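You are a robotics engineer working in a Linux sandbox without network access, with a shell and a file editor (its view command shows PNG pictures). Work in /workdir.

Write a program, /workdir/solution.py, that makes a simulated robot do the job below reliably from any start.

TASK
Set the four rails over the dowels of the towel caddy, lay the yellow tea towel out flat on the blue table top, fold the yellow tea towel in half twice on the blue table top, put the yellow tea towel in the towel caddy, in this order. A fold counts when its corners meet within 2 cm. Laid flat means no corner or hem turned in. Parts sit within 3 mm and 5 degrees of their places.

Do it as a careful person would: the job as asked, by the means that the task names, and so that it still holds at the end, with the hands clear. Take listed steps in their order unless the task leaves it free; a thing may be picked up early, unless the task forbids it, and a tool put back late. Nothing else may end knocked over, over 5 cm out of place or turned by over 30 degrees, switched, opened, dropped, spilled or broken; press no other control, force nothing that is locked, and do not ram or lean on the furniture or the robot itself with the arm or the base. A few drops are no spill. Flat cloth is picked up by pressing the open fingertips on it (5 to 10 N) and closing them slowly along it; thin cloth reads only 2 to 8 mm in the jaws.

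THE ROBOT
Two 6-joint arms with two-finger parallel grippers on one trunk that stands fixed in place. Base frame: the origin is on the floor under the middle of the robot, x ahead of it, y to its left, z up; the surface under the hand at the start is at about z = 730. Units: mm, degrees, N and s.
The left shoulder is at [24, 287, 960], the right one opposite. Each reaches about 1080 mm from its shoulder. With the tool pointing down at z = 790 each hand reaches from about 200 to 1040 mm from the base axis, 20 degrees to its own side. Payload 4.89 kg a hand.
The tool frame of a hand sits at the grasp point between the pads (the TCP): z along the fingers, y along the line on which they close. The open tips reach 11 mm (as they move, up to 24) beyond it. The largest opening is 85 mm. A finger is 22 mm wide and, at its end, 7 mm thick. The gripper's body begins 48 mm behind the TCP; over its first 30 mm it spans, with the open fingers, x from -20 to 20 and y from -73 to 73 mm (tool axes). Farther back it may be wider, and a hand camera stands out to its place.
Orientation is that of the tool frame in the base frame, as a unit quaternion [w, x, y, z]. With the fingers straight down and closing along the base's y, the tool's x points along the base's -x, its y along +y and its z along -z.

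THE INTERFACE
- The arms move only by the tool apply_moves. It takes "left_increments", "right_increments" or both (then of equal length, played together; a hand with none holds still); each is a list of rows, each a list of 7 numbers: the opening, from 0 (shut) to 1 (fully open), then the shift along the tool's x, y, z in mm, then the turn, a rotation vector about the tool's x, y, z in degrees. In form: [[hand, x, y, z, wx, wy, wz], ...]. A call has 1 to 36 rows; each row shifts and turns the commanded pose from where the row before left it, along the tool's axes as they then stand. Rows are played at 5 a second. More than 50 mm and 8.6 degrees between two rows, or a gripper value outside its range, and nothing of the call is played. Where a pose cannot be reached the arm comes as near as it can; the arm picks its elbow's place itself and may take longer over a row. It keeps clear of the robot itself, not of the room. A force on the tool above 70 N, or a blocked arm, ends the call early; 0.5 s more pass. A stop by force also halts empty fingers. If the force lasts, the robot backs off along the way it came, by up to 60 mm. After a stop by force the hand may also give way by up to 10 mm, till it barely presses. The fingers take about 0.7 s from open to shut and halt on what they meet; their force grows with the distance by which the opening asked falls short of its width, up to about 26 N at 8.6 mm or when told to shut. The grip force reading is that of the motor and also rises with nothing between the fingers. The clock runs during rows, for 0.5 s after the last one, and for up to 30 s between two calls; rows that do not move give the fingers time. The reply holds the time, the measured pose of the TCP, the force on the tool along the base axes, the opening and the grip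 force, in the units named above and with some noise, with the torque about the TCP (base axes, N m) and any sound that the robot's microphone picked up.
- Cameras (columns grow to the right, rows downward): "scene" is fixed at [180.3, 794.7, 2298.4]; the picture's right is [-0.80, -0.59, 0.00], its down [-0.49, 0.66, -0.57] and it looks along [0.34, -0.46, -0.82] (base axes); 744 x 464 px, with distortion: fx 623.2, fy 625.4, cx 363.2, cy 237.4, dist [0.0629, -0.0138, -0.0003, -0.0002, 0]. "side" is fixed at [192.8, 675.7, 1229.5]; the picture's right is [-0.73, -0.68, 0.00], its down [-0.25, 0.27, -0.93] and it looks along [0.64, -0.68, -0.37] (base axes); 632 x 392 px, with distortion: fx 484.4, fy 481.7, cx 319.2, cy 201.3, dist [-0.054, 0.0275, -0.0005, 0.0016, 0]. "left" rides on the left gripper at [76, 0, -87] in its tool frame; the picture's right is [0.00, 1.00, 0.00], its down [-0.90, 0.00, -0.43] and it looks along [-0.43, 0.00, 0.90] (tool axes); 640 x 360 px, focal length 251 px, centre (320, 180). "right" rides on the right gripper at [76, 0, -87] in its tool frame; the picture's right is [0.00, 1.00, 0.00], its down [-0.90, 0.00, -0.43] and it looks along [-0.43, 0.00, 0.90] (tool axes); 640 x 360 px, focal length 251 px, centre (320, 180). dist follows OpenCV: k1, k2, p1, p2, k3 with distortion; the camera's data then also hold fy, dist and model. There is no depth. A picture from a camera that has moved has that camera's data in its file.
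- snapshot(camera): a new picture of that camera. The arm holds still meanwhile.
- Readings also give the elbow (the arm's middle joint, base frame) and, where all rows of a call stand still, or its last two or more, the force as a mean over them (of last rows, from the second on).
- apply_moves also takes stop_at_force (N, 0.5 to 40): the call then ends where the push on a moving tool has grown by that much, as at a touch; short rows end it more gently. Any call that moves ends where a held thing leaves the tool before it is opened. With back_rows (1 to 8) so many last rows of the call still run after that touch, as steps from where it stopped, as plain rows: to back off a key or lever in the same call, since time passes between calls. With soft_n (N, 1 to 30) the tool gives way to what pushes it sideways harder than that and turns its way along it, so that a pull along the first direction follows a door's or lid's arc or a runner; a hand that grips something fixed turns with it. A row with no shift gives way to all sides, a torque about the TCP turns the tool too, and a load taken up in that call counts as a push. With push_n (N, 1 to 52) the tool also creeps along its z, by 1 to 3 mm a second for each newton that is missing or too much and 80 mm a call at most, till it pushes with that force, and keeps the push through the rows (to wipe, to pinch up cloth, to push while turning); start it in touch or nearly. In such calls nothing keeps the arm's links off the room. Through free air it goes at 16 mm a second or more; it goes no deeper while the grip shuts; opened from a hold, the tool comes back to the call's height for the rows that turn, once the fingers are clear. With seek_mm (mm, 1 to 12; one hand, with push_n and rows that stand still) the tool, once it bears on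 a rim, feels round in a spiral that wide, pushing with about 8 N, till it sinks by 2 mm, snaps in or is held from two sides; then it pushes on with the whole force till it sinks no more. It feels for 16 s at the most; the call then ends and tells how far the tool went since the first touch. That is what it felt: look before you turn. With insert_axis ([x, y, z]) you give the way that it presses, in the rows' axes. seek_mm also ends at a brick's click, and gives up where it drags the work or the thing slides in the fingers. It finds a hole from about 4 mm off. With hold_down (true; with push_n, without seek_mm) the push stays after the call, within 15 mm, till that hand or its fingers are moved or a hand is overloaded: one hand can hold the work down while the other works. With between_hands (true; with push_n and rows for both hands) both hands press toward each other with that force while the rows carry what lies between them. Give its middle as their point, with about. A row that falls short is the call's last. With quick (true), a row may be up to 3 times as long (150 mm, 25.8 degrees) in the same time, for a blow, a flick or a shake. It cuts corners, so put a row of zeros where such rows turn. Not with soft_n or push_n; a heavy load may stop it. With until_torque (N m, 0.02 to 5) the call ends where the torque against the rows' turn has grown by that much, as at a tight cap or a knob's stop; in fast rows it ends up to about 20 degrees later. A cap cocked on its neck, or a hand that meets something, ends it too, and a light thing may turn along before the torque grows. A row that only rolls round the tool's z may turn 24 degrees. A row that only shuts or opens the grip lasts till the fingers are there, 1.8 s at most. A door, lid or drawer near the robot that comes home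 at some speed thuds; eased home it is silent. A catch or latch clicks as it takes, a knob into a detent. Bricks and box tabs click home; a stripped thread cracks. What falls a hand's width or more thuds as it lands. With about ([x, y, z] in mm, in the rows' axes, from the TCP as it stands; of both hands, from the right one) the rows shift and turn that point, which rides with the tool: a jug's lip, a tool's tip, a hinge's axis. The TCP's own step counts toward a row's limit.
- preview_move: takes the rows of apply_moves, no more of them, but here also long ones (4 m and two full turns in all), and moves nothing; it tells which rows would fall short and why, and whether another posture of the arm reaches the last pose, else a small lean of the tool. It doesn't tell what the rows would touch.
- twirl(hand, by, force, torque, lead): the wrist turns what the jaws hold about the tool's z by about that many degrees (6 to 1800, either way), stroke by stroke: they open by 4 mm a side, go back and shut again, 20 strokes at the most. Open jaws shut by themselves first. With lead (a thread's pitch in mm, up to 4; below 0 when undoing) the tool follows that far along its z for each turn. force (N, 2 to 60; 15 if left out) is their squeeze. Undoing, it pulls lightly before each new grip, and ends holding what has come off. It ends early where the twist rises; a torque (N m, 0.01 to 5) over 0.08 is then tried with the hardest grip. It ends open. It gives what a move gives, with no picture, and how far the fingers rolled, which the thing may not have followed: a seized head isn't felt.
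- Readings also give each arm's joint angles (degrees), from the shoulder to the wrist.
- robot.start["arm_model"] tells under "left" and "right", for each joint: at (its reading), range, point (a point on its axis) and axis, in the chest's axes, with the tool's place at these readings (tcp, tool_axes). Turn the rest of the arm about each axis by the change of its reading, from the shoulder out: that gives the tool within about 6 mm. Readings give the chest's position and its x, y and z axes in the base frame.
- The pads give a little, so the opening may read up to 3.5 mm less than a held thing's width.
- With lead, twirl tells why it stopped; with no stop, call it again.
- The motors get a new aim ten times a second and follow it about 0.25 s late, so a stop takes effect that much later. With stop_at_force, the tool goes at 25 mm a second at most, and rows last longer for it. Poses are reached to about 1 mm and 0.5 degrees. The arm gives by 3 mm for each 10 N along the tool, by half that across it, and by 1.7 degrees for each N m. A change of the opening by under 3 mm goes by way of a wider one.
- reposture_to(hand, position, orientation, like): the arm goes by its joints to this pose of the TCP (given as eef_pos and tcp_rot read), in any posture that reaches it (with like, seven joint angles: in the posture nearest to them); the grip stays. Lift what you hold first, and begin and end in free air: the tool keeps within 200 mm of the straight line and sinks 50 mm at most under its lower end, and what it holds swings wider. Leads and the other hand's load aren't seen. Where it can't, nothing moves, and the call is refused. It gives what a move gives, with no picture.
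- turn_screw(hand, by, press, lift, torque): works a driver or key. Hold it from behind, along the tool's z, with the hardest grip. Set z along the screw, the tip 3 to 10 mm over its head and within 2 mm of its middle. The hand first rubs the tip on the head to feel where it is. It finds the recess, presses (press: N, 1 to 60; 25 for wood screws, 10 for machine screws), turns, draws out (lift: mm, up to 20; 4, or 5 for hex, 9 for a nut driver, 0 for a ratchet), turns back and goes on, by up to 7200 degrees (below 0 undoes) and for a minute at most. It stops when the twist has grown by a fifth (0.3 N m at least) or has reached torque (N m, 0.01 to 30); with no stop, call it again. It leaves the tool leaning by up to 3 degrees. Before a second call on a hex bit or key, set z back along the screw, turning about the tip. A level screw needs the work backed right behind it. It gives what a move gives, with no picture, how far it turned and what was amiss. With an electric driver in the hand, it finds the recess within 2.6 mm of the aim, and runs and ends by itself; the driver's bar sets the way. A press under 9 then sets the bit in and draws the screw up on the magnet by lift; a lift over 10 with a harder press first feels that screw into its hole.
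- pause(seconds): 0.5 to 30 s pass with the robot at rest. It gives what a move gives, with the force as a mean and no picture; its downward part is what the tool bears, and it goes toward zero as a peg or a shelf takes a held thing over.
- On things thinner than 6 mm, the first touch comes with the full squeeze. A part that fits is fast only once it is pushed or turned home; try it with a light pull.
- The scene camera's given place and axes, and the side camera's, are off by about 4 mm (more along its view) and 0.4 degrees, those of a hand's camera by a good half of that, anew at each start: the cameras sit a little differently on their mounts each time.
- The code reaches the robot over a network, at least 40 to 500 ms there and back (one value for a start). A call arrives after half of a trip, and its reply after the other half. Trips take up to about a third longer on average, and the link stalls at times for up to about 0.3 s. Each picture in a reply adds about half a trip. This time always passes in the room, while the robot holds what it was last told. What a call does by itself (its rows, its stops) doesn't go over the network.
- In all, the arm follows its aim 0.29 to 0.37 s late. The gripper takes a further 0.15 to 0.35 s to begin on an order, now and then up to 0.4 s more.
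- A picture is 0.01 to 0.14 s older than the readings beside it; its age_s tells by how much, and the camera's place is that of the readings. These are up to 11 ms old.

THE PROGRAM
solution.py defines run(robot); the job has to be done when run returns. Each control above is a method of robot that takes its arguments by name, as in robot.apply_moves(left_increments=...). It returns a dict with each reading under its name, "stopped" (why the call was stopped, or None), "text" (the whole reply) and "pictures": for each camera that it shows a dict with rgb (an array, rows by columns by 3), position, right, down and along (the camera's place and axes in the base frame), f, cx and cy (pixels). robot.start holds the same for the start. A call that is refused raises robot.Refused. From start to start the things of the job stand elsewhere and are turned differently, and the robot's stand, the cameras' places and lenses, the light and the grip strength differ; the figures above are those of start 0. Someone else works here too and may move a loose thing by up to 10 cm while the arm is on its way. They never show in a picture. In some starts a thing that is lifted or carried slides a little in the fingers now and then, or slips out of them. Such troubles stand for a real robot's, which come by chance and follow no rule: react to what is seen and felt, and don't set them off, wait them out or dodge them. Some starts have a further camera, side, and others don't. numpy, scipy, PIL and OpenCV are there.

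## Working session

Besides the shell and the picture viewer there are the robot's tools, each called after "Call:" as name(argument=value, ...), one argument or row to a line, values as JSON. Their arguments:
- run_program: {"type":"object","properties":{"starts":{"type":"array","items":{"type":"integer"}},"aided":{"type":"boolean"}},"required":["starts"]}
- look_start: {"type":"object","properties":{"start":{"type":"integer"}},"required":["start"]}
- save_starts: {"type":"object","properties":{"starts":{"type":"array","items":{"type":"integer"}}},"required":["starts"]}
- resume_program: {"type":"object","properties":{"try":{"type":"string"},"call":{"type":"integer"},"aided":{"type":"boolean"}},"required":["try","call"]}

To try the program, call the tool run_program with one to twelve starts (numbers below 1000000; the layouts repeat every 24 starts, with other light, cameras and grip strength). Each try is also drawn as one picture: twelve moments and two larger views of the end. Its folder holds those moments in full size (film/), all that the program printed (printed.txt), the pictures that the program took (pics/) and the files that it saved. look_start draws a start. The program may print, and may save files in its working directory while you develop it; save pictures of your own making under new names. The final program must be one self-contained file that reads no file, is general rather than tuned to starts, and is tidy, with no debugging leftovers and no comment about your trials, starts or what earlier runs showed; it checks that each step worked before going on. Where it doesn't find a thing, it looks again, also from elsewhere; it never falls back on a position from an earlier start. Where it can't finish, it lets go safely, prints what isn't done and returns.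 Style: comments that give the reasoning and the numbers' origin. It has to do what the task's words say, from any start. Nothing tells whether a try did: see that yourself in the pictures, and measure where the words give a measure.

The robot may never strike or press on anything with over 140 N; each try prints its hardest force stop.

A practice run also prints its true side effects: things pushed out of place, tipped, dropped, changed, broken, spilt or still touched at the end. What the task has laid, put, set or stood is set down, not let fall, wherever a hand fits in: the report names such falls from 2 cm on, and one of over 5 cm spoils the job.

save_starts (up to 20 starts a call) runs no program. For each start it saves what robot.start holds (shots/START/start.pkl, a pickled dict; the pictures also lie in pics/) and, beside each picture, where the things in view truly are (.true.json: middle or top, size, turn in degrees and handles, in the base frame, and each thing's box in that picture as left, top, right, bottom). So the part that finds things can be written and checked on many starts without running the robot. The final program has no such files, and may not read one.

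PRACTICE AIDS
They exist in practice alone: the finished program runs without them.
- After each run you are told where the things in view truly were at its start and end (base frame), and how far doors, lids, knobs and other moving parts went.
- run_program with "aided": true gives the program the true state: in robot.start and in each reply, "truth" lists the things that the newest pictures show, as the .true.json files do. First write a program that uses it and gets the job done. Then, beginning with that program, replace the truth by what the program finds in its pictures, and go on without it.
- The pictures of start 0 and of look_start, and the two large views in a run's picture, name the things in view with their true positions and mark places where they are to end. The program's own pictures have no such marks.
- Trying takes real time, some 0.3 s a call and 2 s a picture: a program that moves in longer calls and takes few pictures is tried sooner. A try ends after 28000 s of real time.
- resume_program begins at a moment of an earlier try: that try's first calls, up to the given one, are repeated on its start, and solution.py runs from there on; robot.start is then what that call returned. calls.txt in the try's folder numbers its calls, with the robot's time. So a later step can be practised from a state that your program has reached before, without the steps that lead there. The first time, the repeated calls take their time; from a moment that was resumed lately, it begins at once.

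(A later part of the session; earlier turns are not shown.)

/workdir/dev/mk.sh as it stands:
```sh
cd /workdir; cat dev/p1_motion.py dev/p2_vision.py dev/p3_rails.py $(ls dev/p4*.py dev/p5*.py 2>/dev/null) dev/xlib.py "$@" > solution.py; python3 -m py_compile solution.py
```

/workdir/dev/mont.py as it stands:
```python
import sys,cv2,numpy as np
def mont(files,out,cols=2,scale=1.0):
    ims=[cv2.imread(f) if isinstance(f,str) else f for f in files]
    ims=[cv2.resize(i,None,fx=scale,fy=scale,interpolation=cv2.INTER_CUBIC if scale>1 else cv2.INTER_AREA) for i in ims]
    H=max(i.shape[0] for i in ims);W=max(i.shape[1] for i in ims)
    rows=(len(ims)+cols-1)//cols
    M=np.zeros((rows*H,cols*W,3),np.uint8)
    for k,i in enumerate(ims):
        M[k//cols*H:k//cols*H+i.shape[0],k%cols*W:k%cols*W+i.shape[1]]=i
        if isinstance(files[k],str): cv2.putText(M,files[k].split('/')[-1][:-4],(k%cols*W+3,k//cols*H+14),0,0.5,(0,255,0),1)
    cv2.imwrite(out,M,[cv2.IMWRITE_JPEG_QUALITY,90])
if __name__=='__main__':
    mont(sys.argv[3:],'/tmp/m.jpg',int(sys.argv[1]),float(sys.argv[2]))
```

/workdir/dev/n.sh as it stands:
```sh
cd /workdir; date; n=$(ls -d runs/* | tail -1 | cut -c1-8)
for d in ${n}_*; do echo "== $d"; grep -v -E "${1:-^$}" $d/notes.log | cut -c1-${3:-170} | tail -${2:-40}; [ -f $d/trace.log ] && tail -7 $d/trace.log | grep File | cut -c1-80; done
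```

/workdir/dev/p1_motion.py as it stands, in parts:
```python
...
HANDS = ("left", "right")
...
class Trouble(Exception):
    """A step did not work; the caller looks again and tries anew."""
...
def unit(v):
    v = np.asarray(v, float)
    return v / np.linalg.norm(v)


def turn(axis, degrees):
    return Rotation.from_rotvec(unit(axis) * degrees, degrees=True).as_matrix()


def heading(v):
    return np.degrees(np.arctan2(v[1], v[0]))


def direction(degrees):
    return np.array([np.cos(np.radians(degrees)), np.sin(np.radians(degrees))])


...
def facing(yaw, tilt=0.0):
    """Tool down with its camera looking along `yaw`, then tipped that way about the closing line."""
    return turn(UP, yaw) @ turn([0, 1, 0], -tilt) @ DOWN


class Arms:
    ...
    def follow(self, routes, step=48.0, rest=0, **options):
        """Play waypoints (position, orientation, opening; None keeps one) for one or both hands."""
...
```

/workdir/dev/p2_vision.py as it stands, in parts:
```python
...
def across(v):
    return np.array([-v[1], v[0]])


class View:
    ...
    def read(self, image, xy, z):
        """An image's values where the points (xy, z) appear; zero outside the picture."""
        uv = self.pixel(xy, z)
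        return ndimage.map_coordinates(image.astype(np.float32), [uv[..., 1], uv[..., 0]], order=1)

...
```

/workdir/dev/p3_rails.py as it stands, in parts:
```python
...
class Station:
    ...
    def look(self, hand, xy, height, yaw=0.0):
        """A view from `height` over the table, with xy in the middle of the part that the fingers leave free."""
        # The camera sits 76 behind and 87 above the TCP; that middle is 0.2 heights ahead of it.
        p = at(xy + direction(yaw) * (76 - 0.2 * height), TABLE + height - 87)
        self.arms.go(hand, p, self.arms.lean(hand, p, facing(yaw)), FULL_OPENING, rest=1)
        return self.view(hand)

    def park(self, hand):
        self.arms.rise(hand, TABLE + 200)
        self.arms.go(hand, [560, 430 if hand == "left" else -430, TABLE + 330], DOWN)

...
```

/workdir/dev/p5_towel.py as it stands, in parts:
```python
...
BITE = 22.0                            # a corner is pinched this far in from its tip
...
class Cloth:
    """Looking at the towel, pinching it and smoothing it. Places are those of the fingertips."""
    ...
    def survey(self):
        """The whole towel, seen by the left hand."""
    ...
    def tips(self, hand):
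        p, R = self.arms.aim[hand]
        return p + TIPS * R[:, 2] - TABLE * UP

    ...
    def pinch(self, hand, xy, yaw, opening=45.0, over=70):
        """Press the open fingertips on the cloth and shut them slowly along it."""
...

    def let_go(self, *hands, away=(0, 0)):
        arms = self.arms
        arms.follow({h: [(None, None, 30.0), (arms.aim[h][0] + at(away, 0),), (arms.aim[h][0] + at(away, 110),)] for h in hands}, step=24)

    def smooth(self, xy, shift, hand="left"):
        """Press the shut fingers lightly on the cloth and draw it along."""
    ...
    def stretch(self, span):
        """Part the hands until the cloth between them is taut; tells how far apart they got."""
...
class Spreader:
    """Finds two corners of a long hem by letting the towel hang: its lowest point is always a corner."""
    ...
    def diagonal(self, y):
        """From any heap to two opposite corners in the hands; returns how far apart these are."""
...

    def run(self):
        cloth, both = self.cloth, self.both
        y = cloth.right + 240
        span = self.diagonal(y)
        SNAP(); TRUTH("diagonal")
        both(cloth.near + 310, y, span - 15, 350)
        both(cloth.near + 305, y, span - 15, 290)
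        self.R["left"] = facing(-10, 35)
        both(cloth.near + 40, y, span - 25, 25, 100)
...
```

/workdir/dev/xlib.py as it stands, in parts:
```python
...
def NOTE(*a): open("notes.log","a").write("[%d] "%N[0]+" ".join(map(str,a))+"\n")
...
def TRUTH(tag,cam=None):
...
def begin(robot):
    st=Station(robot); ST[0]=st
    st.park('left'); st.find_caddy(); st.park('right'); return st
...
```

Call:
run_program(
  starts=[1,2,4,11,14,0],
  aided=true,
)

```text
start 1: the program ran to its end; ended at 115 s after 58 calls; force stops 0; side effects: tc towel is still touched; picture: runs/027_start1/film.png
truly, at the start (base frame, mm): caddy rail middle [797.0, -193.0, 750.0], turned 0.0 degrees; caddy rail middle [757.0, -230.0, 750.0], turned -2.0 degrees; caddy rail middle [775.0, -413.0, 750.0], turned -39.0 degrees; caddy rail middle [794.0, -295.0, 750.0], turned -1.0 degrees; yellow tea towel middle [823.0, 409.0, 753.0], its own corners [[873.0, 494.0, 731.0], [917.0, 377.0, 732.0], [849.0, 350.0, 805.0], [769.0, 504.0, 731.0]], 23% lying open; blue table top top [860.0, 110.0, 730.0], turned -90.0 degrees; towel caddy top [785.0, -25.0, 742.0], turned -90.0 degrees; towel caddy middle [785.0, -25.0, 743.0], turned -90.0 degrees
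truly, at the end (base frame, mm): caddy rail middle [797.0, -193.0, 750.0], turned 0.0 degrees; caddy rail middle [757.0, -230.0, 750.0], turned -2.0 degrees; caddy rail middle [775.0, -413.0, 750.0], turned -39.0 degrees; caddy rail middle [794.0, -295.0, 750.0], turned -1.0 degrees; yellow tea towel middle [599.0, 238.0, 693.0], its own corners [[706.0, 454.0, 731.0], [621.0, 59.0, 813.0], [635.0, 238.0, 731.0], [591.0, 441.0, 498.0]], 32% lying open; blue table top top [860.0, 110.0, 730.0], turned -90.0 degrees; towel caddy top [785.0, -25.0, 742.0], turned -90.0 degrees; towel caddy middle [785.0, -25.0, 743.0], turned -90.0 degrees; caddy leaflet middle [1044.0, -80.0, 870.0], turned -90.0 degrees
CRASH Trouble('the far corner of the long hem does not lie open') 58

start 2: the program ran to its end; ended at 102 s after 53 calls; force stops 0; side effects: tc towel is still touched; picture: runs/027_start2/film.png
truly, at the start (base frame, mm): caddy rail middle [828.0, -200.0, 750.0], turned -1.0 degrees; caddy rail middle [716.0, -438.0, 750.0], turned 167.0 degrees; caddy rail middle [762.0, -257.0, 750.0], turned -10.0 degrees; caddy rail middle [782.0, -336.0, 750.0], turned 168.0 degrees; yellow tea towel middle [746.0, 408.0, 753.0], its own corners [[792.0, 498.0, 731.0], [849.0, 373.0, 732.0], [791.0, 370.0, 792.0], [696.0, 488.0, 734.0]], 22% lying open; blue table top top [860.0, 110.0, 730.0], turned -90.0 degrees; towel caddy top [785.0, -25.0, 742.0], turned -90.0 degrees; towel caddy middle [785.0, -25.0, 743.0], turned -90.0 degrees
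truly, at the end (base frame, mm): caddy rail middle [828.0, -200.0, 750.0], turned -1.0 degrees; caddy rail middle [716.0, -438.0, 750.0], turned 167.0 degrees; caddy rail middle [762.0, -257.0, 750.0], turned -10.0 degrees; caddy rail middle [782.0, -336.0, 750.0], turned 168.0 degrees; yellow tea towel middle [614.0, 281.0, 759.0], its own corners [[625.0, 95.0, 796.0], [760.0, 420.0, 731.0], [629.0, 556.0, 731.0], [565.0, 189.0, 703.0]], 34% lying open; blue table top top [860.0, 110.0, 730.0], turned -90.0 degrees; towel caddy top [791.0, -22.0, 742.0], turned -91.0 degrees; towel caddy middle [791.0, -22.0, 743.0], turned -91.0 degrees; caddy leaflet middle [1045.0, -59.0, 870.0], turned -89.0 degrees
CRASH Trouble('the far corner of the long hem does not lie open') 53

start 4: the program ran to its end; ended at 189 s after 99 calls; force stops 0; side effects: none; picture: runs/027_start4/film.png
truly, at the start (base frame, mm): caddy rail middle [730.0, -300.0, 750.0], turned -1.0 degrees; caddy rail middle [717.0, -342.0, 750.0], turned -2.0 degrees; caddy rail middle [775.0, -382.0, 750.0], turned 0.0 degrees; caddy rail middle [799.0, -450.0, 750.0], turned 9.0 degrees; yellow tea towel middle [811.0, 307.0, 754.0], its own corners [[887.0, 383.0, 731.0], [885.0, 245.0, 731.0], [824.0, 245.0, 803.0], [783.0, 405.0, 731.0]], 22% lying open; blue table top top [860.0, 10.0, 730.0], turned -90.0 degrees; towel caddy top [785.0, -125.0, 742.0], turned -90.0 degrees; towel caddy middle [785.0, -125.0, 743.0], turned -90.0 degrees
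truly, at the end (base frame, mm): caddy rail middle [730.0, -300.0, 750.0], turned -1.0 degrees; caddy rail middle [717.0, -342.0, 750.0], turned -2.0 degrees; caddy rail middle [775.0, -382.0, 750.0], turned 0.0 degrees; caddy rail middle [799.0, -450.0, 750.0], turned 9.0 degrees; yellow tea towel middle [772.0, 293.0, 731.0], its own corners [[590.0, 535.0, 731.0], [601.0, 42.0, 731.0], [957.0, 53.0, 731.0], [945.0, 546.0, 731.0]], 100% lying open; blue table top top [860.0, 10.0, 730.0], turned -90.0 degrees; towel caddy top [785.0, -125.0, 742.0], turned -90.0 degrees

start 11: the program ran to its end; ended at 111 s after 48 calls; force stops 0; side effects: tc towel is still touched; picture: runs/027_start11/film.png
truly, at the start (base frame, mm): caddy rail middle [723.0, -421.0, 750.0], turned -7.0 degrees; caddy rail middle [873.0, -634.0, 750.0], turned 171.0 degrees; caddy rail middle [803.0, -486.0, 750.0], turned -1.0 degrees; caddy rail middle [881.0, -564.0, 750.0], turned 8.0 degrees; yellow tea towel middle [815.0, 99.0, 753.0], its own corners [[890.0, 170.0, 731.0], [897.0, 36.0, 732.0], [846.0, 59.0, 768.0], [785.0, 203.0, 731.0]], 25% lying open; blue table top top [860.0, -90.0, 730.0], turned -90.0 degrees; towel caddy top [785.0, -225.0, 742.0], turned -90.0 degrees; tea towel middle [350.0, -968.0, 915.0], its own corners [[192.0, -843.0, 913.0], [193.0, -848.0, 915.0], [200.0, -847.0, 916.0], [205.0, -847.0, 918.0]], 26% lying open
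truly, at the end (base frame, mm): caddy rail middle [723.0, -421.0, 750.0], turned -7.0 degrees; caddy rail middle [873.0, -634.0, 750.0], turned 171.0 degrees; caddy rail middle [803.0, -486.0, 750.0], turned -1.0 degrees; caddy rail middle [881.0, -564.0, 750.0], turned 8.0 degrees; yellow tea towel middle [650.0, 98.0, 748.0], its own corners [[790.0, 189.0, 733.0], [646.0, -141.0, 819.0], [847.0, 48.0, 731.0], [661.0, 364.0, 731.0]], 49% lying open; blue table top top [860.0, -90.0, 730.0], turned -90.0 degrees; towel caddy top [787.0, -225.0, 742.0], turned -90.0 degrees; towel caddy middle [787.0, -225.0, 743.0], turned -90.0 degrees; caddy leaflet middle [1050.0, -267.0, 870.0], turned -89.0 degrees
CRASH Trouble('the far corner of the long hem does not lie open') 48

start 14: the program ran to its end; ended at 106 s after 54 calls; force stops 0; side effects: tc towel is still touched; picture: runs/027_start14/film.png
truly, at the start (base frame, mm): caddy rail middle [783.0, -230.0, 750.0], turned -3.0 degrees; caddy rail middle [821.0, -294.0, 750.0], turned 0.0 degrees; caddy rail middle [733.0, -340.0, 750.0], turned 2.0 degrees; caddy rail middle [899.0, -432.0, 750.0], turned 0.0 degrees; yellow tea towel middle [842.0, 313.0, 755.0], its own corners [[890.0, 410.0, 731.0], [937.0, 268.0, 734.0], [863.0, 299.0, 782.0], [744.0, 413.0, 731.0]], 22% lying open; blue table top top [860.0, 60.0, 730.0], turned -90.0 degrees; towel caddy top [785.0, -75.0, 742.0], turned -90.0 degrees; towel caddy middle [785.0, -75.0, 743.0], turned -90.0 degrees
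truly, at the end (base frame, mm): caddy rail middle [783.0, -230.0, 750.0], turned -3.0 degrees; caddy rail middle [821.0, -294.0, 750.0], turned 0.0 degrees; caddy rail middle [733.0, -340.0, 750.0], turned 2.0 degrees; caddy rail middle [899.0, -432.0, 750.0], turned 0.0 degrees; yellow tea towel middle [574.0, 43.0, 598.0], its own corners [[634.0, 165.0, 432.0], [628.0, 24.0, 813.0], [590.0, 147.0, 668.0], [499.0, 13.0, 320.0]], 10% lying open; blue table top top [860.0, 60.0, 730.0], turned -90.0 degrees; towel caddy top [785.0, -75.0, 742.0], turned -90.0 degrees; towel caddy middle [785.0, -75.0, 743.0], turned -90.0 degrees; caddy leaflet middle [1049.0, -117.0, 870.0], turned -89.0 degrees
CRASH Trouble('the far corner of the long hem does not lie open') 54

start 0: the program ran to its end; ended at 121 s after 54 calls; force stops 0; side effects: tc towel is still touched; picture: runs/027_start0/film.png
truly, at the start (base frame, mm): caddy rail middle [716.0, -274.0, 750.0], turned -1.0 degrees; caddy rail middle [779.0, -322.0, 750.0], turned -6.0 degrees; caddy rail middle [769.0, -376.0, 750.0], turned -2.0 degrees; caddy rail middle [830.0, -499.0, 750.0], turned -11.0 degrees; yellow tea towel middle [858.0, 268.0, 754.0], its own corners [[905.0, 352.0, 733.0], [953.0, 243.0, 733.0], [889.0, 237.0, 793.0], [831.0, 342.0, 754.0]], 21% lying open; blue table top top [860.0, 10.0, 730.0], turned -90.0 degrees; towel caddy top [785.0, -125.0, 742.0], turned -90.0 degrees; towel caddy middle [785.0, -125.0, 743.0], turned -90.0 degrees
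truly, at the end (base frame, mm): caddy rail middle [716.0, -274.0, 750.0], turned -1.0 degrees; caddy rail middle [779.0, -322.0, 750.0], turned -6.0 degrees; caddy rail middle [769.0, -376.0, 750.0], turned -2.0 degrees; caddy rail middle [830.0, -499.0, 750.0], turned -11.0 degrees; yellow tea towel middle [574.0, -37.0, 594.0], its own corners [[536.0, 62.0, 419.0], [621.0, -44.0, 816.0], [595.0, 117.0, 624.0], [536.0, -113.0, 317.0]], 11% lying open; blue table top top [860.0, 10.0, 730.0], turned -90.0 degrees; towel caddy top [785.0, -125.0, 742.0], turned -90.0 degrees; towel caddy middle [785.0, -125.0, 743.0], turned -90.0 degrees; caddy leaflet middle [1049.0, -196.0, 870.0], turned -89.0 degrees
CRASH Trouble('the far corner of the long hem does not lie open') 54
```

```bash
cd /workdir; sh dev/n.sh "spot|fit|hang" 20 130; python3 dev/mont.py 6 0.4 $(for d in runs/027_*; do ls $d/o*.png | tail -n +2 | head -4; done)
```

```text
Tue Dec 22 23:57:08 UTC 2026
== runs/027_start0
[14] pinch left [783. 277.] 80 3.1
[22] tip [741. 110. 846.] miss 18.7 length 321
[26] tip [772. 118. 810.] miss 2.7 length 357
[30] took right 1.9
[41] tip [701. 117. 825.] miss 1.6 length 497
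[45] took left 1.7
[47] stretch 600 564.0 [-0.1 -2.4  0.3] [0.3 2.4 0. ]
[48] TRUE diagonal [[773,316,844],[761,-58,1065],[740,146,895],[756,521,1071]] 0.19 1121.0 [306, 435, 266, 415]
[54] flap [584.  92.] 131 -116
[54] TRUE flaps [[535,56,418],[621,-44,816],[598,116,623],[515,-88,317]] 0.11 865.0 [177, 419, 252, 377]
  File "solution.py", line 1139, in main
  File "solution.py", line 1040, in run
== runs/027_start1
[14] pinch left [725. 381.] -64 2.8
[22] tip [755. 217. 827.] miss 6.1 length 343
[26] tip [777. 226. 813.] miss 4.0 length 357
[30] took right 2.0
[41] tip [702. 293. 874.] miss 36.6 length 419
[45] tip [737. 298. 840.] miss 4.0 length 453
[49] took left 1.9
[51] stretch 600 551.0 [ 0.3 -3.1 -0.1] [0.2 2.5 0.4]
[52] TRUE diagonal [[798,428,851],[762,47,1060],[718,251,909],[747,610,1049]] 0.28 1122.0 [274, 436, 258, 386]
[58] flap [707. 447.] 380 -136
[58] TRUE flaps [[706,454,731],[621,59,813],[635,238,731],[591,441,498]] 0.32 862.0 [260, 412, 197, 312]
  File "solution.py", line 1139, in main
  File "solution.py", line 1040, in run
== runs/027_start11
[14] pinch left [735. 167.] 40 4.2
[22] tip [772. 135. 796.] miss 0.1 length 463
[27] took right 1.4
[35] tip [646.  60. 844.] miss 1.0 length 516
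[39] took left 1.3
[41] stretch 600 574.0 [ 0.4 -3.  -0.2] [0.8 2.4 0.4]
[42] TRUE diagonal [[758,212,870],[786,-143,1065],[780,76,847],[731,435,1080]] 0.18 1116.0 [308, 406, 309, 431]
[48] flap [791. 190.] 361 -171
[48] TRUE flaps [[790,189,733],[646,-141,819],[847,48,731],[661,364,731]] 0.49 853.0 [217, 370, 290, 367]
  File "solution.py", line 1139, in main
  File "solution.py", line 1040, in run
== runs/027_start14
[14] pinch left [765. 306.] -85 4.5
[22] tip [753. 170. 826.] miss 15.5 length 308
[26] tip [768. 171. 806.] miss 4.3 length 328
[30] took right 1.9
[41] tip [682. 218. 846.] miss 2.7 length 481
[45] took left 2.1
[47] stretch 600 541.0 [ 0.3 -1.1 -0.1] [ 0.7  1.7 -0.2]
[48] TRUE diagonal [[796,386,835],[767,14,1060],[715,198,908],[754,560,1074]] 0.24 1121.0 [299, 436, 244, 400]
[54] flap [582. 167.] 147 -104
[54] TRUE flaps [[633,149,431],[628,24,813],[589,147,668],[511,3,318]] 0.09 865.0 [221, 402, 194, 386]
  File "solution.py", line 1139, in main
  File "solution.py", line 1040, in run
== runs/027_start2
[14] pinch left [715. 330.] -20 4.6
[22] tip [768. 318. 804.] miss 1.1 length 389
[26] took right 2.2
[40] tip [673. 247. 852.] miss 0.3 length 468
[44] took left 1.8
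[46] stretch 600 514.0 [ 0.3 -1.8 -0.3] [ 0.   2.2 -0.5]
[47] TRUE diagonal [[764,83,1047],[721,445,890],[745,603,1075],[712,266,1037]] 0.16 1136.0 [191, 397, 244, 341]
[53] flap [759. 420.] 350 -159
[53] TRUE flaps [[625,95,796],[760,420,731],[629,556,731],[565,189,703]] 0.34 877.0 [145, 358, 189, 374]
  File "solution.py", line 1139, in main
  File "solution.py", line 1040, in run
== runs/027_start4
[16] pinch left [738. 275.] -66 6.9
[27] tip [825. 231. 756.] miss 10.2 length 359
[31] tip [757. 147. 806.] miss 1.1 length 310
[35] took right 2.1
[46] tip [757. 204. 826.] miss 2.7 length 485
[50] took left 2.0
[52] stretch 600 562.0 [ 1.  -2.4  0.2] [-0.2  2.5 -0.4]
[53] TRUE diagonal [[777,325,831],[760,-52,1069],[738,154,898],[756,520,1059]] 0.23 1113.0 [301, 446, 269, 400]
[59] flap [856. 308.] 411 -169
[59] TRUE flaps [[860,306,731],[622,-38,819],[758,120,731],[580,481,699]] 0.54 861.0 [332, 427, 226, 404]
[63] pinch left [835. 304.] -79 2.0
[66] stretch 500 458.0 [-0.5 -2.6 -0.3] [-0.8  1.9  0.1]
[67] TRUE hem [[820,551,1126],[801,81,1139],[769,39,886],[797,520,816]] 0.11 1181.0 [312, 471, 258, 487]
[77] TRUE laid [[575,558,647],[574,94,554],[752,23,731],[848,506,731]] 0.66 737.0 [290, 473, 261, 492]
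[89] TRUE smoothed [[570,513,651],[571,98,604],[800,24,731],[856,512,731]] 0.74 748.0 [297, 418, 272, 491]
[99] TRUE smoothed [[590,535,731],[601,42,731],[957,53,731],[945,546,731]] 1.0 736.0 [355, 493, 356, 493]
```

View /tmp/m.jpg

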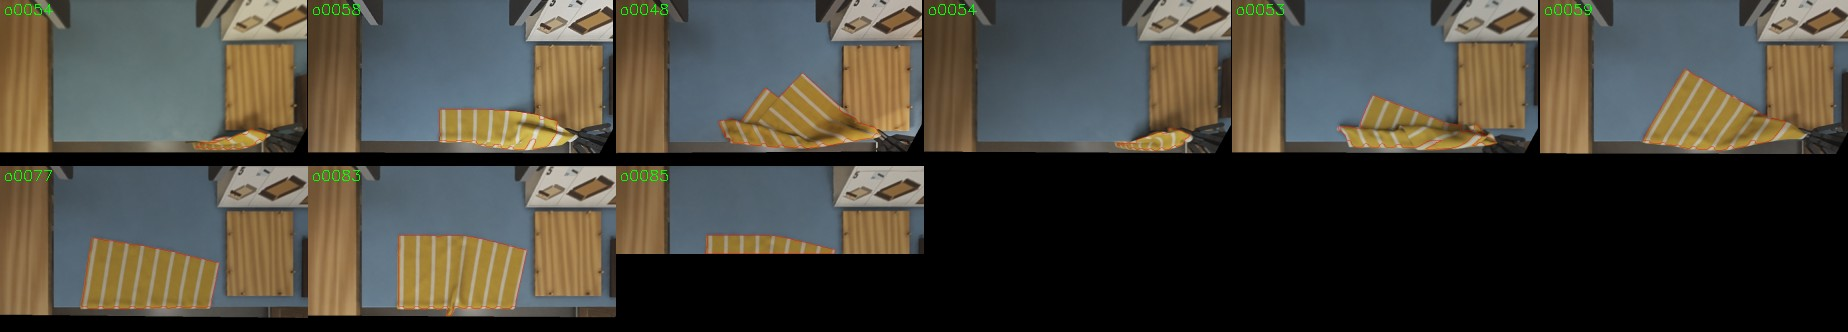

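```bash
cd /workdir; python3 dev/mont.py 4 0.62 $(for s in 0 1 11 14 2 4; do ls runs/027_start$s/pics/*.png | grep -E "side|scene" | grep -v 000_ ; done); grep -E " (48|49|50|51|52) " runs/027_start2/moves.log | cut -c1-150
```

```text
left [ 875.   594.4 1090.1] [874.9, 592.5, 1089.9] [0.1, -0.2, 0.3] 1.8 9.9 90.7 48 
right [ 879.8   77.3 1090.1] [879.5, 76.5, 1089.8] [0.3, 0.8, 0.1] 2.2 41.2 90.7 48 
left [ 870.   594.4 1030.1] [869.4, 592.5, 1031.1] [-0.5, -1.0, 0.1] 1.8 10.2 92.1 49 
right [ 874.8   77.3 1030.1] [875.0, 77.2, 1029.3] [0.3, 0.2, -0.9] 2.2 41.0 92.1 49 
left [612.9 588.1 774.7] [612.1, 586.6, 776.2] [-0.7, -0.7, -0.1] 1.8 9.8 95.5 50 
right [609.8  82.3 840.1] [610.2, 82.6, 839.2] [-0.6, 0.5, -2.4] 2.2 40.3 95.5 50 
left [587.9 613.1 884.7] [586.0, 612.7, 884.8] [0.5, 0.4, 0.0] 30.4 0.1 98.4 51 
left [ 720.4  441.  1203. ] [722.2, 439.9, 1202.3] [-1.1, 1.1, 0.2] 85.0 0.0 101.2 52 
```

View /tmp/m.jpg

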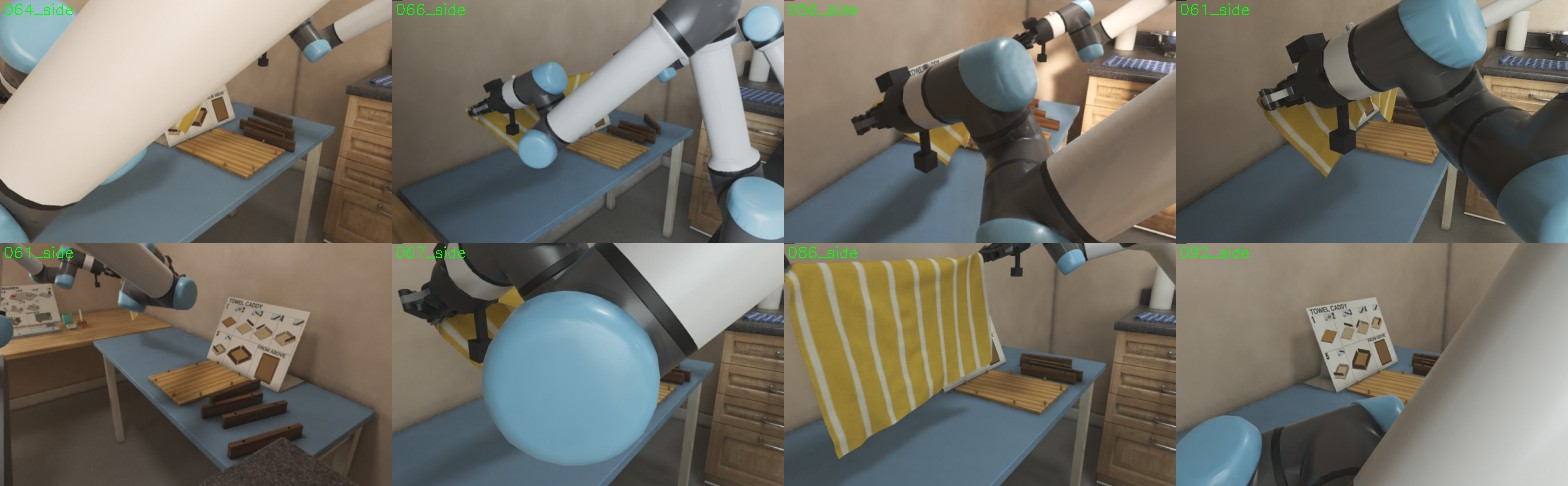

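```bash
cd /workdir; python3 - <<'E'
s=open('dev/p5_towel.py').read()
s=s[:s.index("    def run(self):")]+'''    def hem(self):
        """From two opposite corners to the two ends of a long hem, by way of the table."""
        cloth, both = self.cloth, self.both
        y = cloth.right + 300
        span = self.diagonal(y - 50)
        TRUTH("diagonal")
        both(cloth.near + 340, y, span - 25, 320)
        both(cloth.near + 335, y, span - 25, 250)
        self.R["left"] = facing(-10, 30)
        both(cloth.near + 100, y, span - 35, 20, 140)
        cloth.let_go("left", away=(0, 30))
        flaps = cloth.outline(self.station.look("left", np.array([cloth.near + 220, y + 60]), 560))
        corner = flaps.corner(direction(30))
        apart = np.linalg.norm(corner.tip - cloth.tips("right")[:2])
        NOTE("flap", corner.tip.round(), round(apart), round(heading(corner.inward))); TRUTH("flaps")
        if corner.tip[0] < cloth.near + 190 or not 320 < apart < 490:
            raise Trouble("the far corner of the long hem does not lie open")
        cloth.pinch("left", corner.tip + BITE * corner.inward, heading(corner.inward) + 90)
        self.R["left"] = facing(-90, 25)
        both(cloth.near + 200, y - 50, 300, 300)
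        both(cloth.near + 220, y + 10, 370, 420)
        span = cloth.stretch(500)
        TRUTH("hem")
        if not 380 < span < 495:
            raise Trouble("the hands do not hold the two ends of a long hem")
        return span

    def run(self):
        cloth, both = self.cloth, self.both
        span = self.hem() - 15
        y = cloth.right + 310
        both(cloth.near + 260, y, span, 370)
        both(cloth.near + 250, y, span, 320)
        self.R["right"] = facing(50, 15)
        both(cloth.near + 45, y, span, 130)
        both(cloth.near + 110, y, span, 20)
        cloth.let_go(*HANDS)
        self.station.park("right")
        outline = cloth.survey()
        corners = {"left": outline.corner(direction(45)), "right": outline.corner(direction(-45))}
        hem = corners["left"].tip - corners["right"].tip
        NOTE("far", corners["right"].tip.round(), corners["left"].tip.round(), np.linalg.norm(hem).round()); TRUTH("pass1")
        if not 440 < np.linalg.norm(hem) < 515:
            raise Trouble("the far corners do not lie open")
        along = unit(hem)
        for hand, side in (("right", 1), ("left", -1)):
            cloth.pinch(hand, corners[hand].tip + 20 * side * along + 10 * across(along), heading(along) + 180, opening=40)
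        self.R = {h: facing(-90) for h in HANDS}
        y = cloth.right + 315
        both(cloth.near + 230, y, 420, 200)
        both(cloth.near + 260, y, 420, 400)
        span = cloth.stretch(500) - 10
        TRUTH("hem2")
        both(cloth.near + 365, y, span, 380)
        both(cloth.near + 360, y, span, 325)
        self.R = {h: turn([0, 1, 0], -45) @ facing(-90) for h in HANDS}
        both(cloth.near + 220, y, span, 215)
        both(cloth.near + 45, y, span, 14)
        cloth.let_go(*HANDS, away=(-70, 0), opening=20)
        self.station.park("right")
'''
s=s.replace('''away=(0, 0)):
        arms = self.arms
        arms.follow({h: [(None, None, 30.0),''','''away=(0, 0), opening=40.0):
        arms = self.arms
        arms.follow({h: [(None, None, opening),''')
open('dev/p5_towel.py','w').write(s)
E
cat > dev/ex19.py <<'E'
def main(robot):
    st=begin(robot); c=Cloth(st)
    Spreader(c).run()
    o=c.survey(); TRUTH('laid')
    for d in (45,-45):
        t=o.corner(direction(d)); c.smooth(t.tip+45*t.inward, np.array([max(c.near+372-t.tip[0],10),d/5]))
    o=c.survey(); TRUTH('smoothed')
E
sh dev/mk.sh dev/ex19.py
cat > dev/r.sh <<'E'
# montage of plan pictures: last $1 per start of the latest run
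cd /workdir; n=$(ls -d runs/* | tail -1 | cut -c1-8)
python3 - "$n" "$@" <<'P'
import sys,glob,cv2,numpy as np
sys.path.insert(0,'dev'); from mont import mont
n,k=sys.argv[1],int(sys.argv[2]); sc=float(sys.argv[3]) if len(sys.argv)>3 else 0.5
cols=int(sys.argv[4]) if len(sys.argv)>4 else k
ims=[]
for d in sorted(glob.glob(n+'_*')):
    fs=sorted(glob.glob(d+'/o*.png'))[-k:]
    for f in fs:
        i=cv2.imread(f)[30:400,100:660].copy(); cv2.putText(i,d.split('start')[1]+':'+f[-8:-4],(3,24),0,0.9,(0,255,0),2); ims.append(i)
    ims+=[np.zeros((370,560,3),np.uint8)]*(k-len(fs))
mont(ims,'/tmp/m.jpg',cols,sc)
P
E
```

```text
(no output)
```

Call:
run_program(
  starts=[1,2,3,11,14,0],
  aided=true,
)

```text
start 1: the program ran to its end; ended at 138 s after 63 calls; force stops 0; side effects: tc towel is still touched; picture: runs/028_start1/film.png
truly, at the start (base frame, mm): caddy rail middle [797.0, -193.0, 750.0], turned 0.0 degrees; caddy rail middle [757.0, -230.0, 750.0], turned -2.0 degrees; caddy rail middle [775.0, -413.0, 750.0], turned -39.0 degrees; caddy rail middle [794.0, -295.0, 750.0], turned -1.0 degrees; yellow tea towel middle [823.0, 409.0, 753.0], its own corners [[873.0, 494.0, 731.0], [917.0, 377.0, 732.0], [849.0, 350.0, 805.0], [769.0, 504.0, 731.0]], 23% lying open; blue table top top [860.0, 110.0, 730.0], turned -90.0 degrees; towel caddy top [785.0, -25.0, 742.0], turned -90.0 degrees; towel caddy middle [785.0, -25.0, 743.0], turned -90.0 degrees
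truly, at the end (base frame, mm): caddy rail middle [797.0, -193.0, 750.0], turned 0.0 degrees; caddy rail middle [757.0, -230.0, 750.0], turned -2.0 degrees; caddy rail middle [775.0, -413.0, 750.0], turned -39.0 degrees; caddy rail middle [794.0, -295.0, 750.0], turned -1.0 degrees; yellow tea towel middle [698.0, 346.0, 758.0], its own corners [[794.0, 494.0, 731.0], [677.0, 127.0, 858.0], [866.0, 172.0, 733.0], [707.0, 637.0, 732.0]], 50% lying open; blue table top top [860.0, 110.0, 730.0], turned -90.0 degrees; towel caddy top [785.0, -25.0, 742.0], turned -90.0 degrees; towel caddy middle [785.0, -25.0, 743.0], turned -90.0 degrees; caddy leaflet middle [1044.0, -80.0, 870.0], turned -90.0 degrees
CRASH Slipped('the towel is not in the fingers') 63

start 2: the program ran to its end; ended at 183 s after 83 calls; force stops 0; side effects: tc towel is still touched; picture: runs/028_start2/film.png
truly, at the start (base frame, mm): caddy rail middle [828.0, -200.0, 750.0], turned -1.0 degrees; caddy rail middle [716.0, -438.0, 750.0], turned 167.0 degrees; caddy rail middle [762.0, -257.0, 750.0], turned -10.0 degrees; caddy rail middle [782.0, -336.0, 750.0], turned 168.0 degrees; yellow tea towel middle [746.0, 408.0, 753.0], its own corners [[792.0, 498.0, 731.0], [849.0, 373.0, 732.0], [791.0, 370.0, 792.0], [696.0, 488.0, 734.0]], 22% lying open; blue table top top [860.0, 110.0, 730.0], turned -90.0 degrees; towel caddy top [785.0, -25.0, 742.0], turned -90.0 degrees; towel caddy middle [785.0, -25.0, 743.0], turned -90.0 degrees
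truly, at the end (base frame, mm): caddy rail middle [828.0, -200.0, 750.0], turned -1.0 degrees; caddy rail middle [716.0, -438.0, 750.0], turned 167.0 degrees; caddy rail middle [762.0, -257.0, 750.0], turned -10.0 degrees; caddy rail middle [782.0, -336.0, 750.0], turned 168.0 degrees; yellow tea towel middle [792.0, 334.0, 787.0], its own corners [[807.0, 159.0, 924.0], [779.0, 479.0, 731.0], [841.0, 584.0, 731.0], [850.0, 288.0, 733.0]], 21% lying open; blue table top top [860.0, 110.0, 730.0], turned -90.0 degrees; towel caddy top [787.0, -26.0, 742.0], turned -90.0 degrees; towel caddy middle [787.0, -26.0, 743.0], turned -90.0 degrees; caddy leaflet middle [1045.0, -59.0, 870.0], turned -89.0 degrees
CRASH Slipped('stopped in row 7 (left hand): the held thing left the tool; the commanded pose is now the measured one') 83

start 3: the program ran to its end; ended at 96 s after 53 calls; force stops 0; side effects: tc towel is still touched; picture: runs/028_start3/film.png
truly, at the start (base frame, mm): caddy rail middle [764.0, -191.0, 750.0], turned 4.0 degrees; caddy rail middle [722.0, -240.0, 750.0], turned 4.0 degrees; caddy rail middle [755.0, -308.0, 750.0], turned 2.0 degrees; caddy rail middle [826.0, -392.0, 750.0], turned 24.0 degrees; yellow tea towel middle [740.0, 403.0, 752.0], its own corners [[803.0, 478.0, 731.0], [820.0, 350.0, 732.0], [771.0, 357.0, 791.0], [727.0, 498.0, 736.0]], 21% lying open; blue table top top [860.0, 110.0, 730.0], turned -90.0 degrees; towel caddy top [785.0, -25.0, 742.0], turned -90.0 degrees; towel caddy middle [785.0, -25.0, 743.0], turned -90.0 degrees
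truly, at the end (base frame, mm): caddy rail middle [764.0, -191.0, 750.0], turned 4.0 degrees; caddy rail middle [722.0, -240.0, 750.0], turned 4.0 degrees; caddy rail middle [755.0, -308.0, 750.0], turned 2.0 degrees; caddy rail middle [826.0, -392.0, 750.0], turned 24.0 degrees; yellow tea towel middle [718.0, 347.0, 757.0], its own corners [[689.0, 131.0, 828.0], [865.0, 401.0, 731.0], [680.0, 642.0, 732.0], [893.0, 289.0, 735.0]], 42% lying open; blue table top top [860.0, 110.0, 730.0], turned -90.0 degrees; towel caddy top [785.0, -25.0, 742.0], turned -90.0 degrees; towel caddy middle [785.0, -25.0, 743.0], turned -90.0 degrees; caddy leaflet middle [1044.0, -80.0, 870.0], turned -90.0 degrees
CRASH Trouble('the far corner of the long hem does not lie open') 53

start 11: the program ran to its end; ended at 135 s after 61 calls; force stops 0; side effects: tc towel is still touched; picture: runs/028_start11/film.png
truly, at the start (base frame, mm): caddy rail middle [723.0, -421.0, 750.0], turned -7.0 degrees; caddy rail middle [873.0, -634.0, 750.0], turned 171.0 degrees; caddy rail middle [803.0, -486.0, 750.0], turned -1.0 degrees; caddy rail middle [881.0, -564.0, 750.0], turned 8.0 degrees; yellow tea towel middle [815.0, 99.0, 753.0], its own corners [[890.0, 170.0, 731.0], [897.0, 36.0, 732.0], [846.0, 59.0, 768.0], [785.0, 203.0, 731.0]], 25% lying open; blue table top top [860.0, -90.0, 730.0], turned -90.0 degrees; towel caddy top [785.0, -225.0, 742.0], turned -90.0 degrees; tea towel middle [350.0, -968.0, 915.0], its own corners [[192.0, -843.0, 913.0], [193.0, -848.0, 915.0], [200.0, -847.0, 916.0], [205.0, -847.0, 918.0]], 26% lying open
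truly, at the end (base frame, mm): caddy rail middle [723.0, -421.0, 750.0], turned -7.0 degrees; caddy rail middle [873.0, -634.0, 750.0], turned 171.0 degrees; caddy rail middle [803.0, -486.0, 750.0], turned -1.0 degrees; caddy rail middle [881.0, -564.0, 750.0], turned 8.0 degrees; yellow tea towel middle [697.0, 140.0, 757.0], its own corners [[663.0, 278.0, 731.0], [688.0, -82.0, 892.0], [885.0, 5.0, 736.0], [680.0, 426.0, 731.0]], 50% lying open; blue table top top [860.0, -90.0, 730.0], turned -90.0 degrees; towel caddy top [783.0, -226.0, 742.0], turned -89.0 degrees; towel caddy middle [783.0, -226.0, 743.0], turned -89.0 degrees; caddy leaflet middle [1050.0, -267.0, 870.0], turned -89.0 degrees
CRASH Trouble('the far corner of the long hem does not lie open') 61

start 14: the program ran to its end; ended at 120 s after 61 calls; force stops 0; side effects: tc towel is still touched; picture: runs/028_start14/film.png
truly, at the start (base frame, mm): caddy rail middle [783.0, -230.0, 750.0], turned -3.0 degrees; caddy rail middle [821.0, -294.0, 750.0], turned 0.0 degrees; caddy rail middle [733.0, -340.0, 750.0], turned 2.0 degrees; caddy rail middle [899.0, -432.0, 750.0], turned 0.0 degrees; yellow tea towel middle [842.0, 313.0, 755.0], its own corners [[890.0, 410.0, 731.0], [937.0, 268.0, 734.0], [863.0, 299.0, 782.0], [744.0, 413.0, 731.0]], 22% lying open; blue table top top [860.0, 60.0, 730.0], turned -90.0 degrees; towel caddy top [785.0, -75.0, 742.0], turned -90.0 degrees; towel caddy middle [785.0, -75.0, 743.0], turned -90.0 degrees
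truly, at the end (base frame, mm): caddy rail middle [783.0, -230.0, 750.0], turned -3.0 degrees; caddy rail middle [821.0, -294.0, 750.0], turned 0.0 degrees; caddy rail middle [733.0, -340.0, 750.0], turned 2.0 degrees; caddy rail middle [899.0, -432.0, 750.0], turned 0.0 degrees; yellow tea towel middle [706.0, 290.0, 758.0], its own corners [[933.0, 383.0, 731.0], [686.0, 88.0, 866.0], [785.0, 175.0, 733.0], [693.0, 554.0, 731.0]], 58% lying open; blue table top top [860.0, 60.0, 730.0], turned -90.0 degrees; towel caddy top [785.0, -75.0, 742.0], turned -90.0 degrees; towel caddy middle [785.0, -75.0, 743.0], turned -90.0 degrees; caddy leaflet middle [1049.0, -117.0, 870.0], turned -89.0 degrees
CRASH Slipped('the towel is not in the fingers') 61

start 0: the program ran to its end; ended at 213 s after 104 calls; force stops 0; side effects: tc towel is still touched; picture: runs/028_start0/film.png
truly, at the start (base frame, mm): caddy rail middle [716.0, -274.0, 750.0], turned -1.0 degrees; caddy rail middle [779.0, -322.0, 750.0], turned -6.0 degrees; caddy rail middle [769.0, -376.0, 750.0], turned -2.0 degrees; caddy rail middle [830.0, -499.0, 750.0], turned -11.0 degrees; yellow tea towel middle [858.0, 268.0, 754.0], its own corners [[905.0, 352.0, 733.0], [953.0, 243.0, 733.0], [889.0, 237.0, 793.0], [831.0, 342.0, 754.0]], 21% lying open; blue table top top [860.0, 10.0, 730.0], turned -90.0 degrees; towel caddy top [785.0, -125.0, 742.0], turned -90.0 degrees; towel caddy middle [785.0, -125.0, 743.0], turned -90.0 degrees
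truly, at the end (base frame, mm): caddy rail middle [716.0, -274.0, 750.0], turned -1.0 degrees; caddy rail middle [779.0, -322.0, 750.0], turned -6.0 degrees; caddy rail middle [769.0, -376.0, 750.0], turned -2.0 degrees; caddy rail middle [830.0, -499.0, 750.0], turned -11.0 degrees; yellow tea towel middle [789.0, 61.0, 902.0], its own corners [[817.0, 112.0, 740.0], [807.0, 77.0, 1138.0], [803.0, 59.0, 884.0], [783.0, 109.0, 731.0]], 9% lying open; blue table top top [860.0, 10.0, 730.0], turned -90.0 degrees; towel caddy top [789.0, -122.0, 742.0], turned -90.0 degrees
CRASH Slipped('stopped in row 11 (left hand): the held thing left the tool; the commanded pose is now the measured one') 104
```

```bash
cd /workdir; sh dev/n.sh "spot|fit|hang|tip|took|pinch|TRUE (diag|flaps|hem )" 20 130; sh dev/r.sh 4 0.45 8
```

```text
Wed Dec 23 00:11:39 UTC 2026
== runs/028_start0
[91] stretch 600 556.0 [-0.2 -2.3 -0.4] [-0.2  2.4 -0.7]
[97] flap [926. 341.] 387 -169
  File "solution.py", line 931, in stretch
  File "solution.py", line 134, in follow
== runs/028_start1
[53] stretch 600 541.0 [ 0.5 -1.3 -0.6] [-0.6  2.   0.7]
[59] flap [785. 486.] 354 -162
  File "solution.py", line 910, in pinch
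  File "solution.py", line 897, in check_hold
== runs/028_start11
[55] stretch 600 590.0 [ 0.3 -1.9  1.3] [-0.1  2.6  0.5]
[61] flap [727. 371.] 450 -148
  File "solution.py", line 1054, in run
  File "solution.py", line 1041, in hem
== runs/028_start14
[51] stretch 600 551.0 [-1.6 -2.1  0.5] [0.2 2.4 0. ]
[57] flap [920. 382.] 374 -171
  File "solution.py", line 910, in pinch
  File "solution.py", line 897, in check_hold
== runs/028_start2
[47] stretch 600 528.0 [ 0.1 -2.5 -0.5] [-0.1  3.2  0.4]
[53] flap [820. 453.] 328 -164
[60] stretch 500 409.0 [-0.5 -2.   0.3] [-0.7  1.5 -0.3]
[69] far [695. 185.] [773. 659.] 480.0
[69] TRUE pass1 [[669,202,731],[704,608,746],[747,681,731],[694,406,731]] 0.28 765.0 [206, 408, 86, 280]
[80] stretch 500 500.0 [ 0.1 -0.8 -0.2] [-0.4  0.7 -0.9]
[80] TRUE hem2 [[844,163,1103],[797,519,905],[844,685,1060],[889,406,1067]] 0.19 1157.0 [250, 410, 232, 283]
  File "solution.py", line 891, in carry
  File "solution.py", line 134, in follow
== runs/028_start3
[47] stretch 600 538.0 [ 1.7 -2.8 -0.2] [-0.6  2.3  0. ]
[53] flap [863. 406.] 315 -178
  File "solution.py", line 1054, in run
  File "solution.py", line 1041, in hem
```

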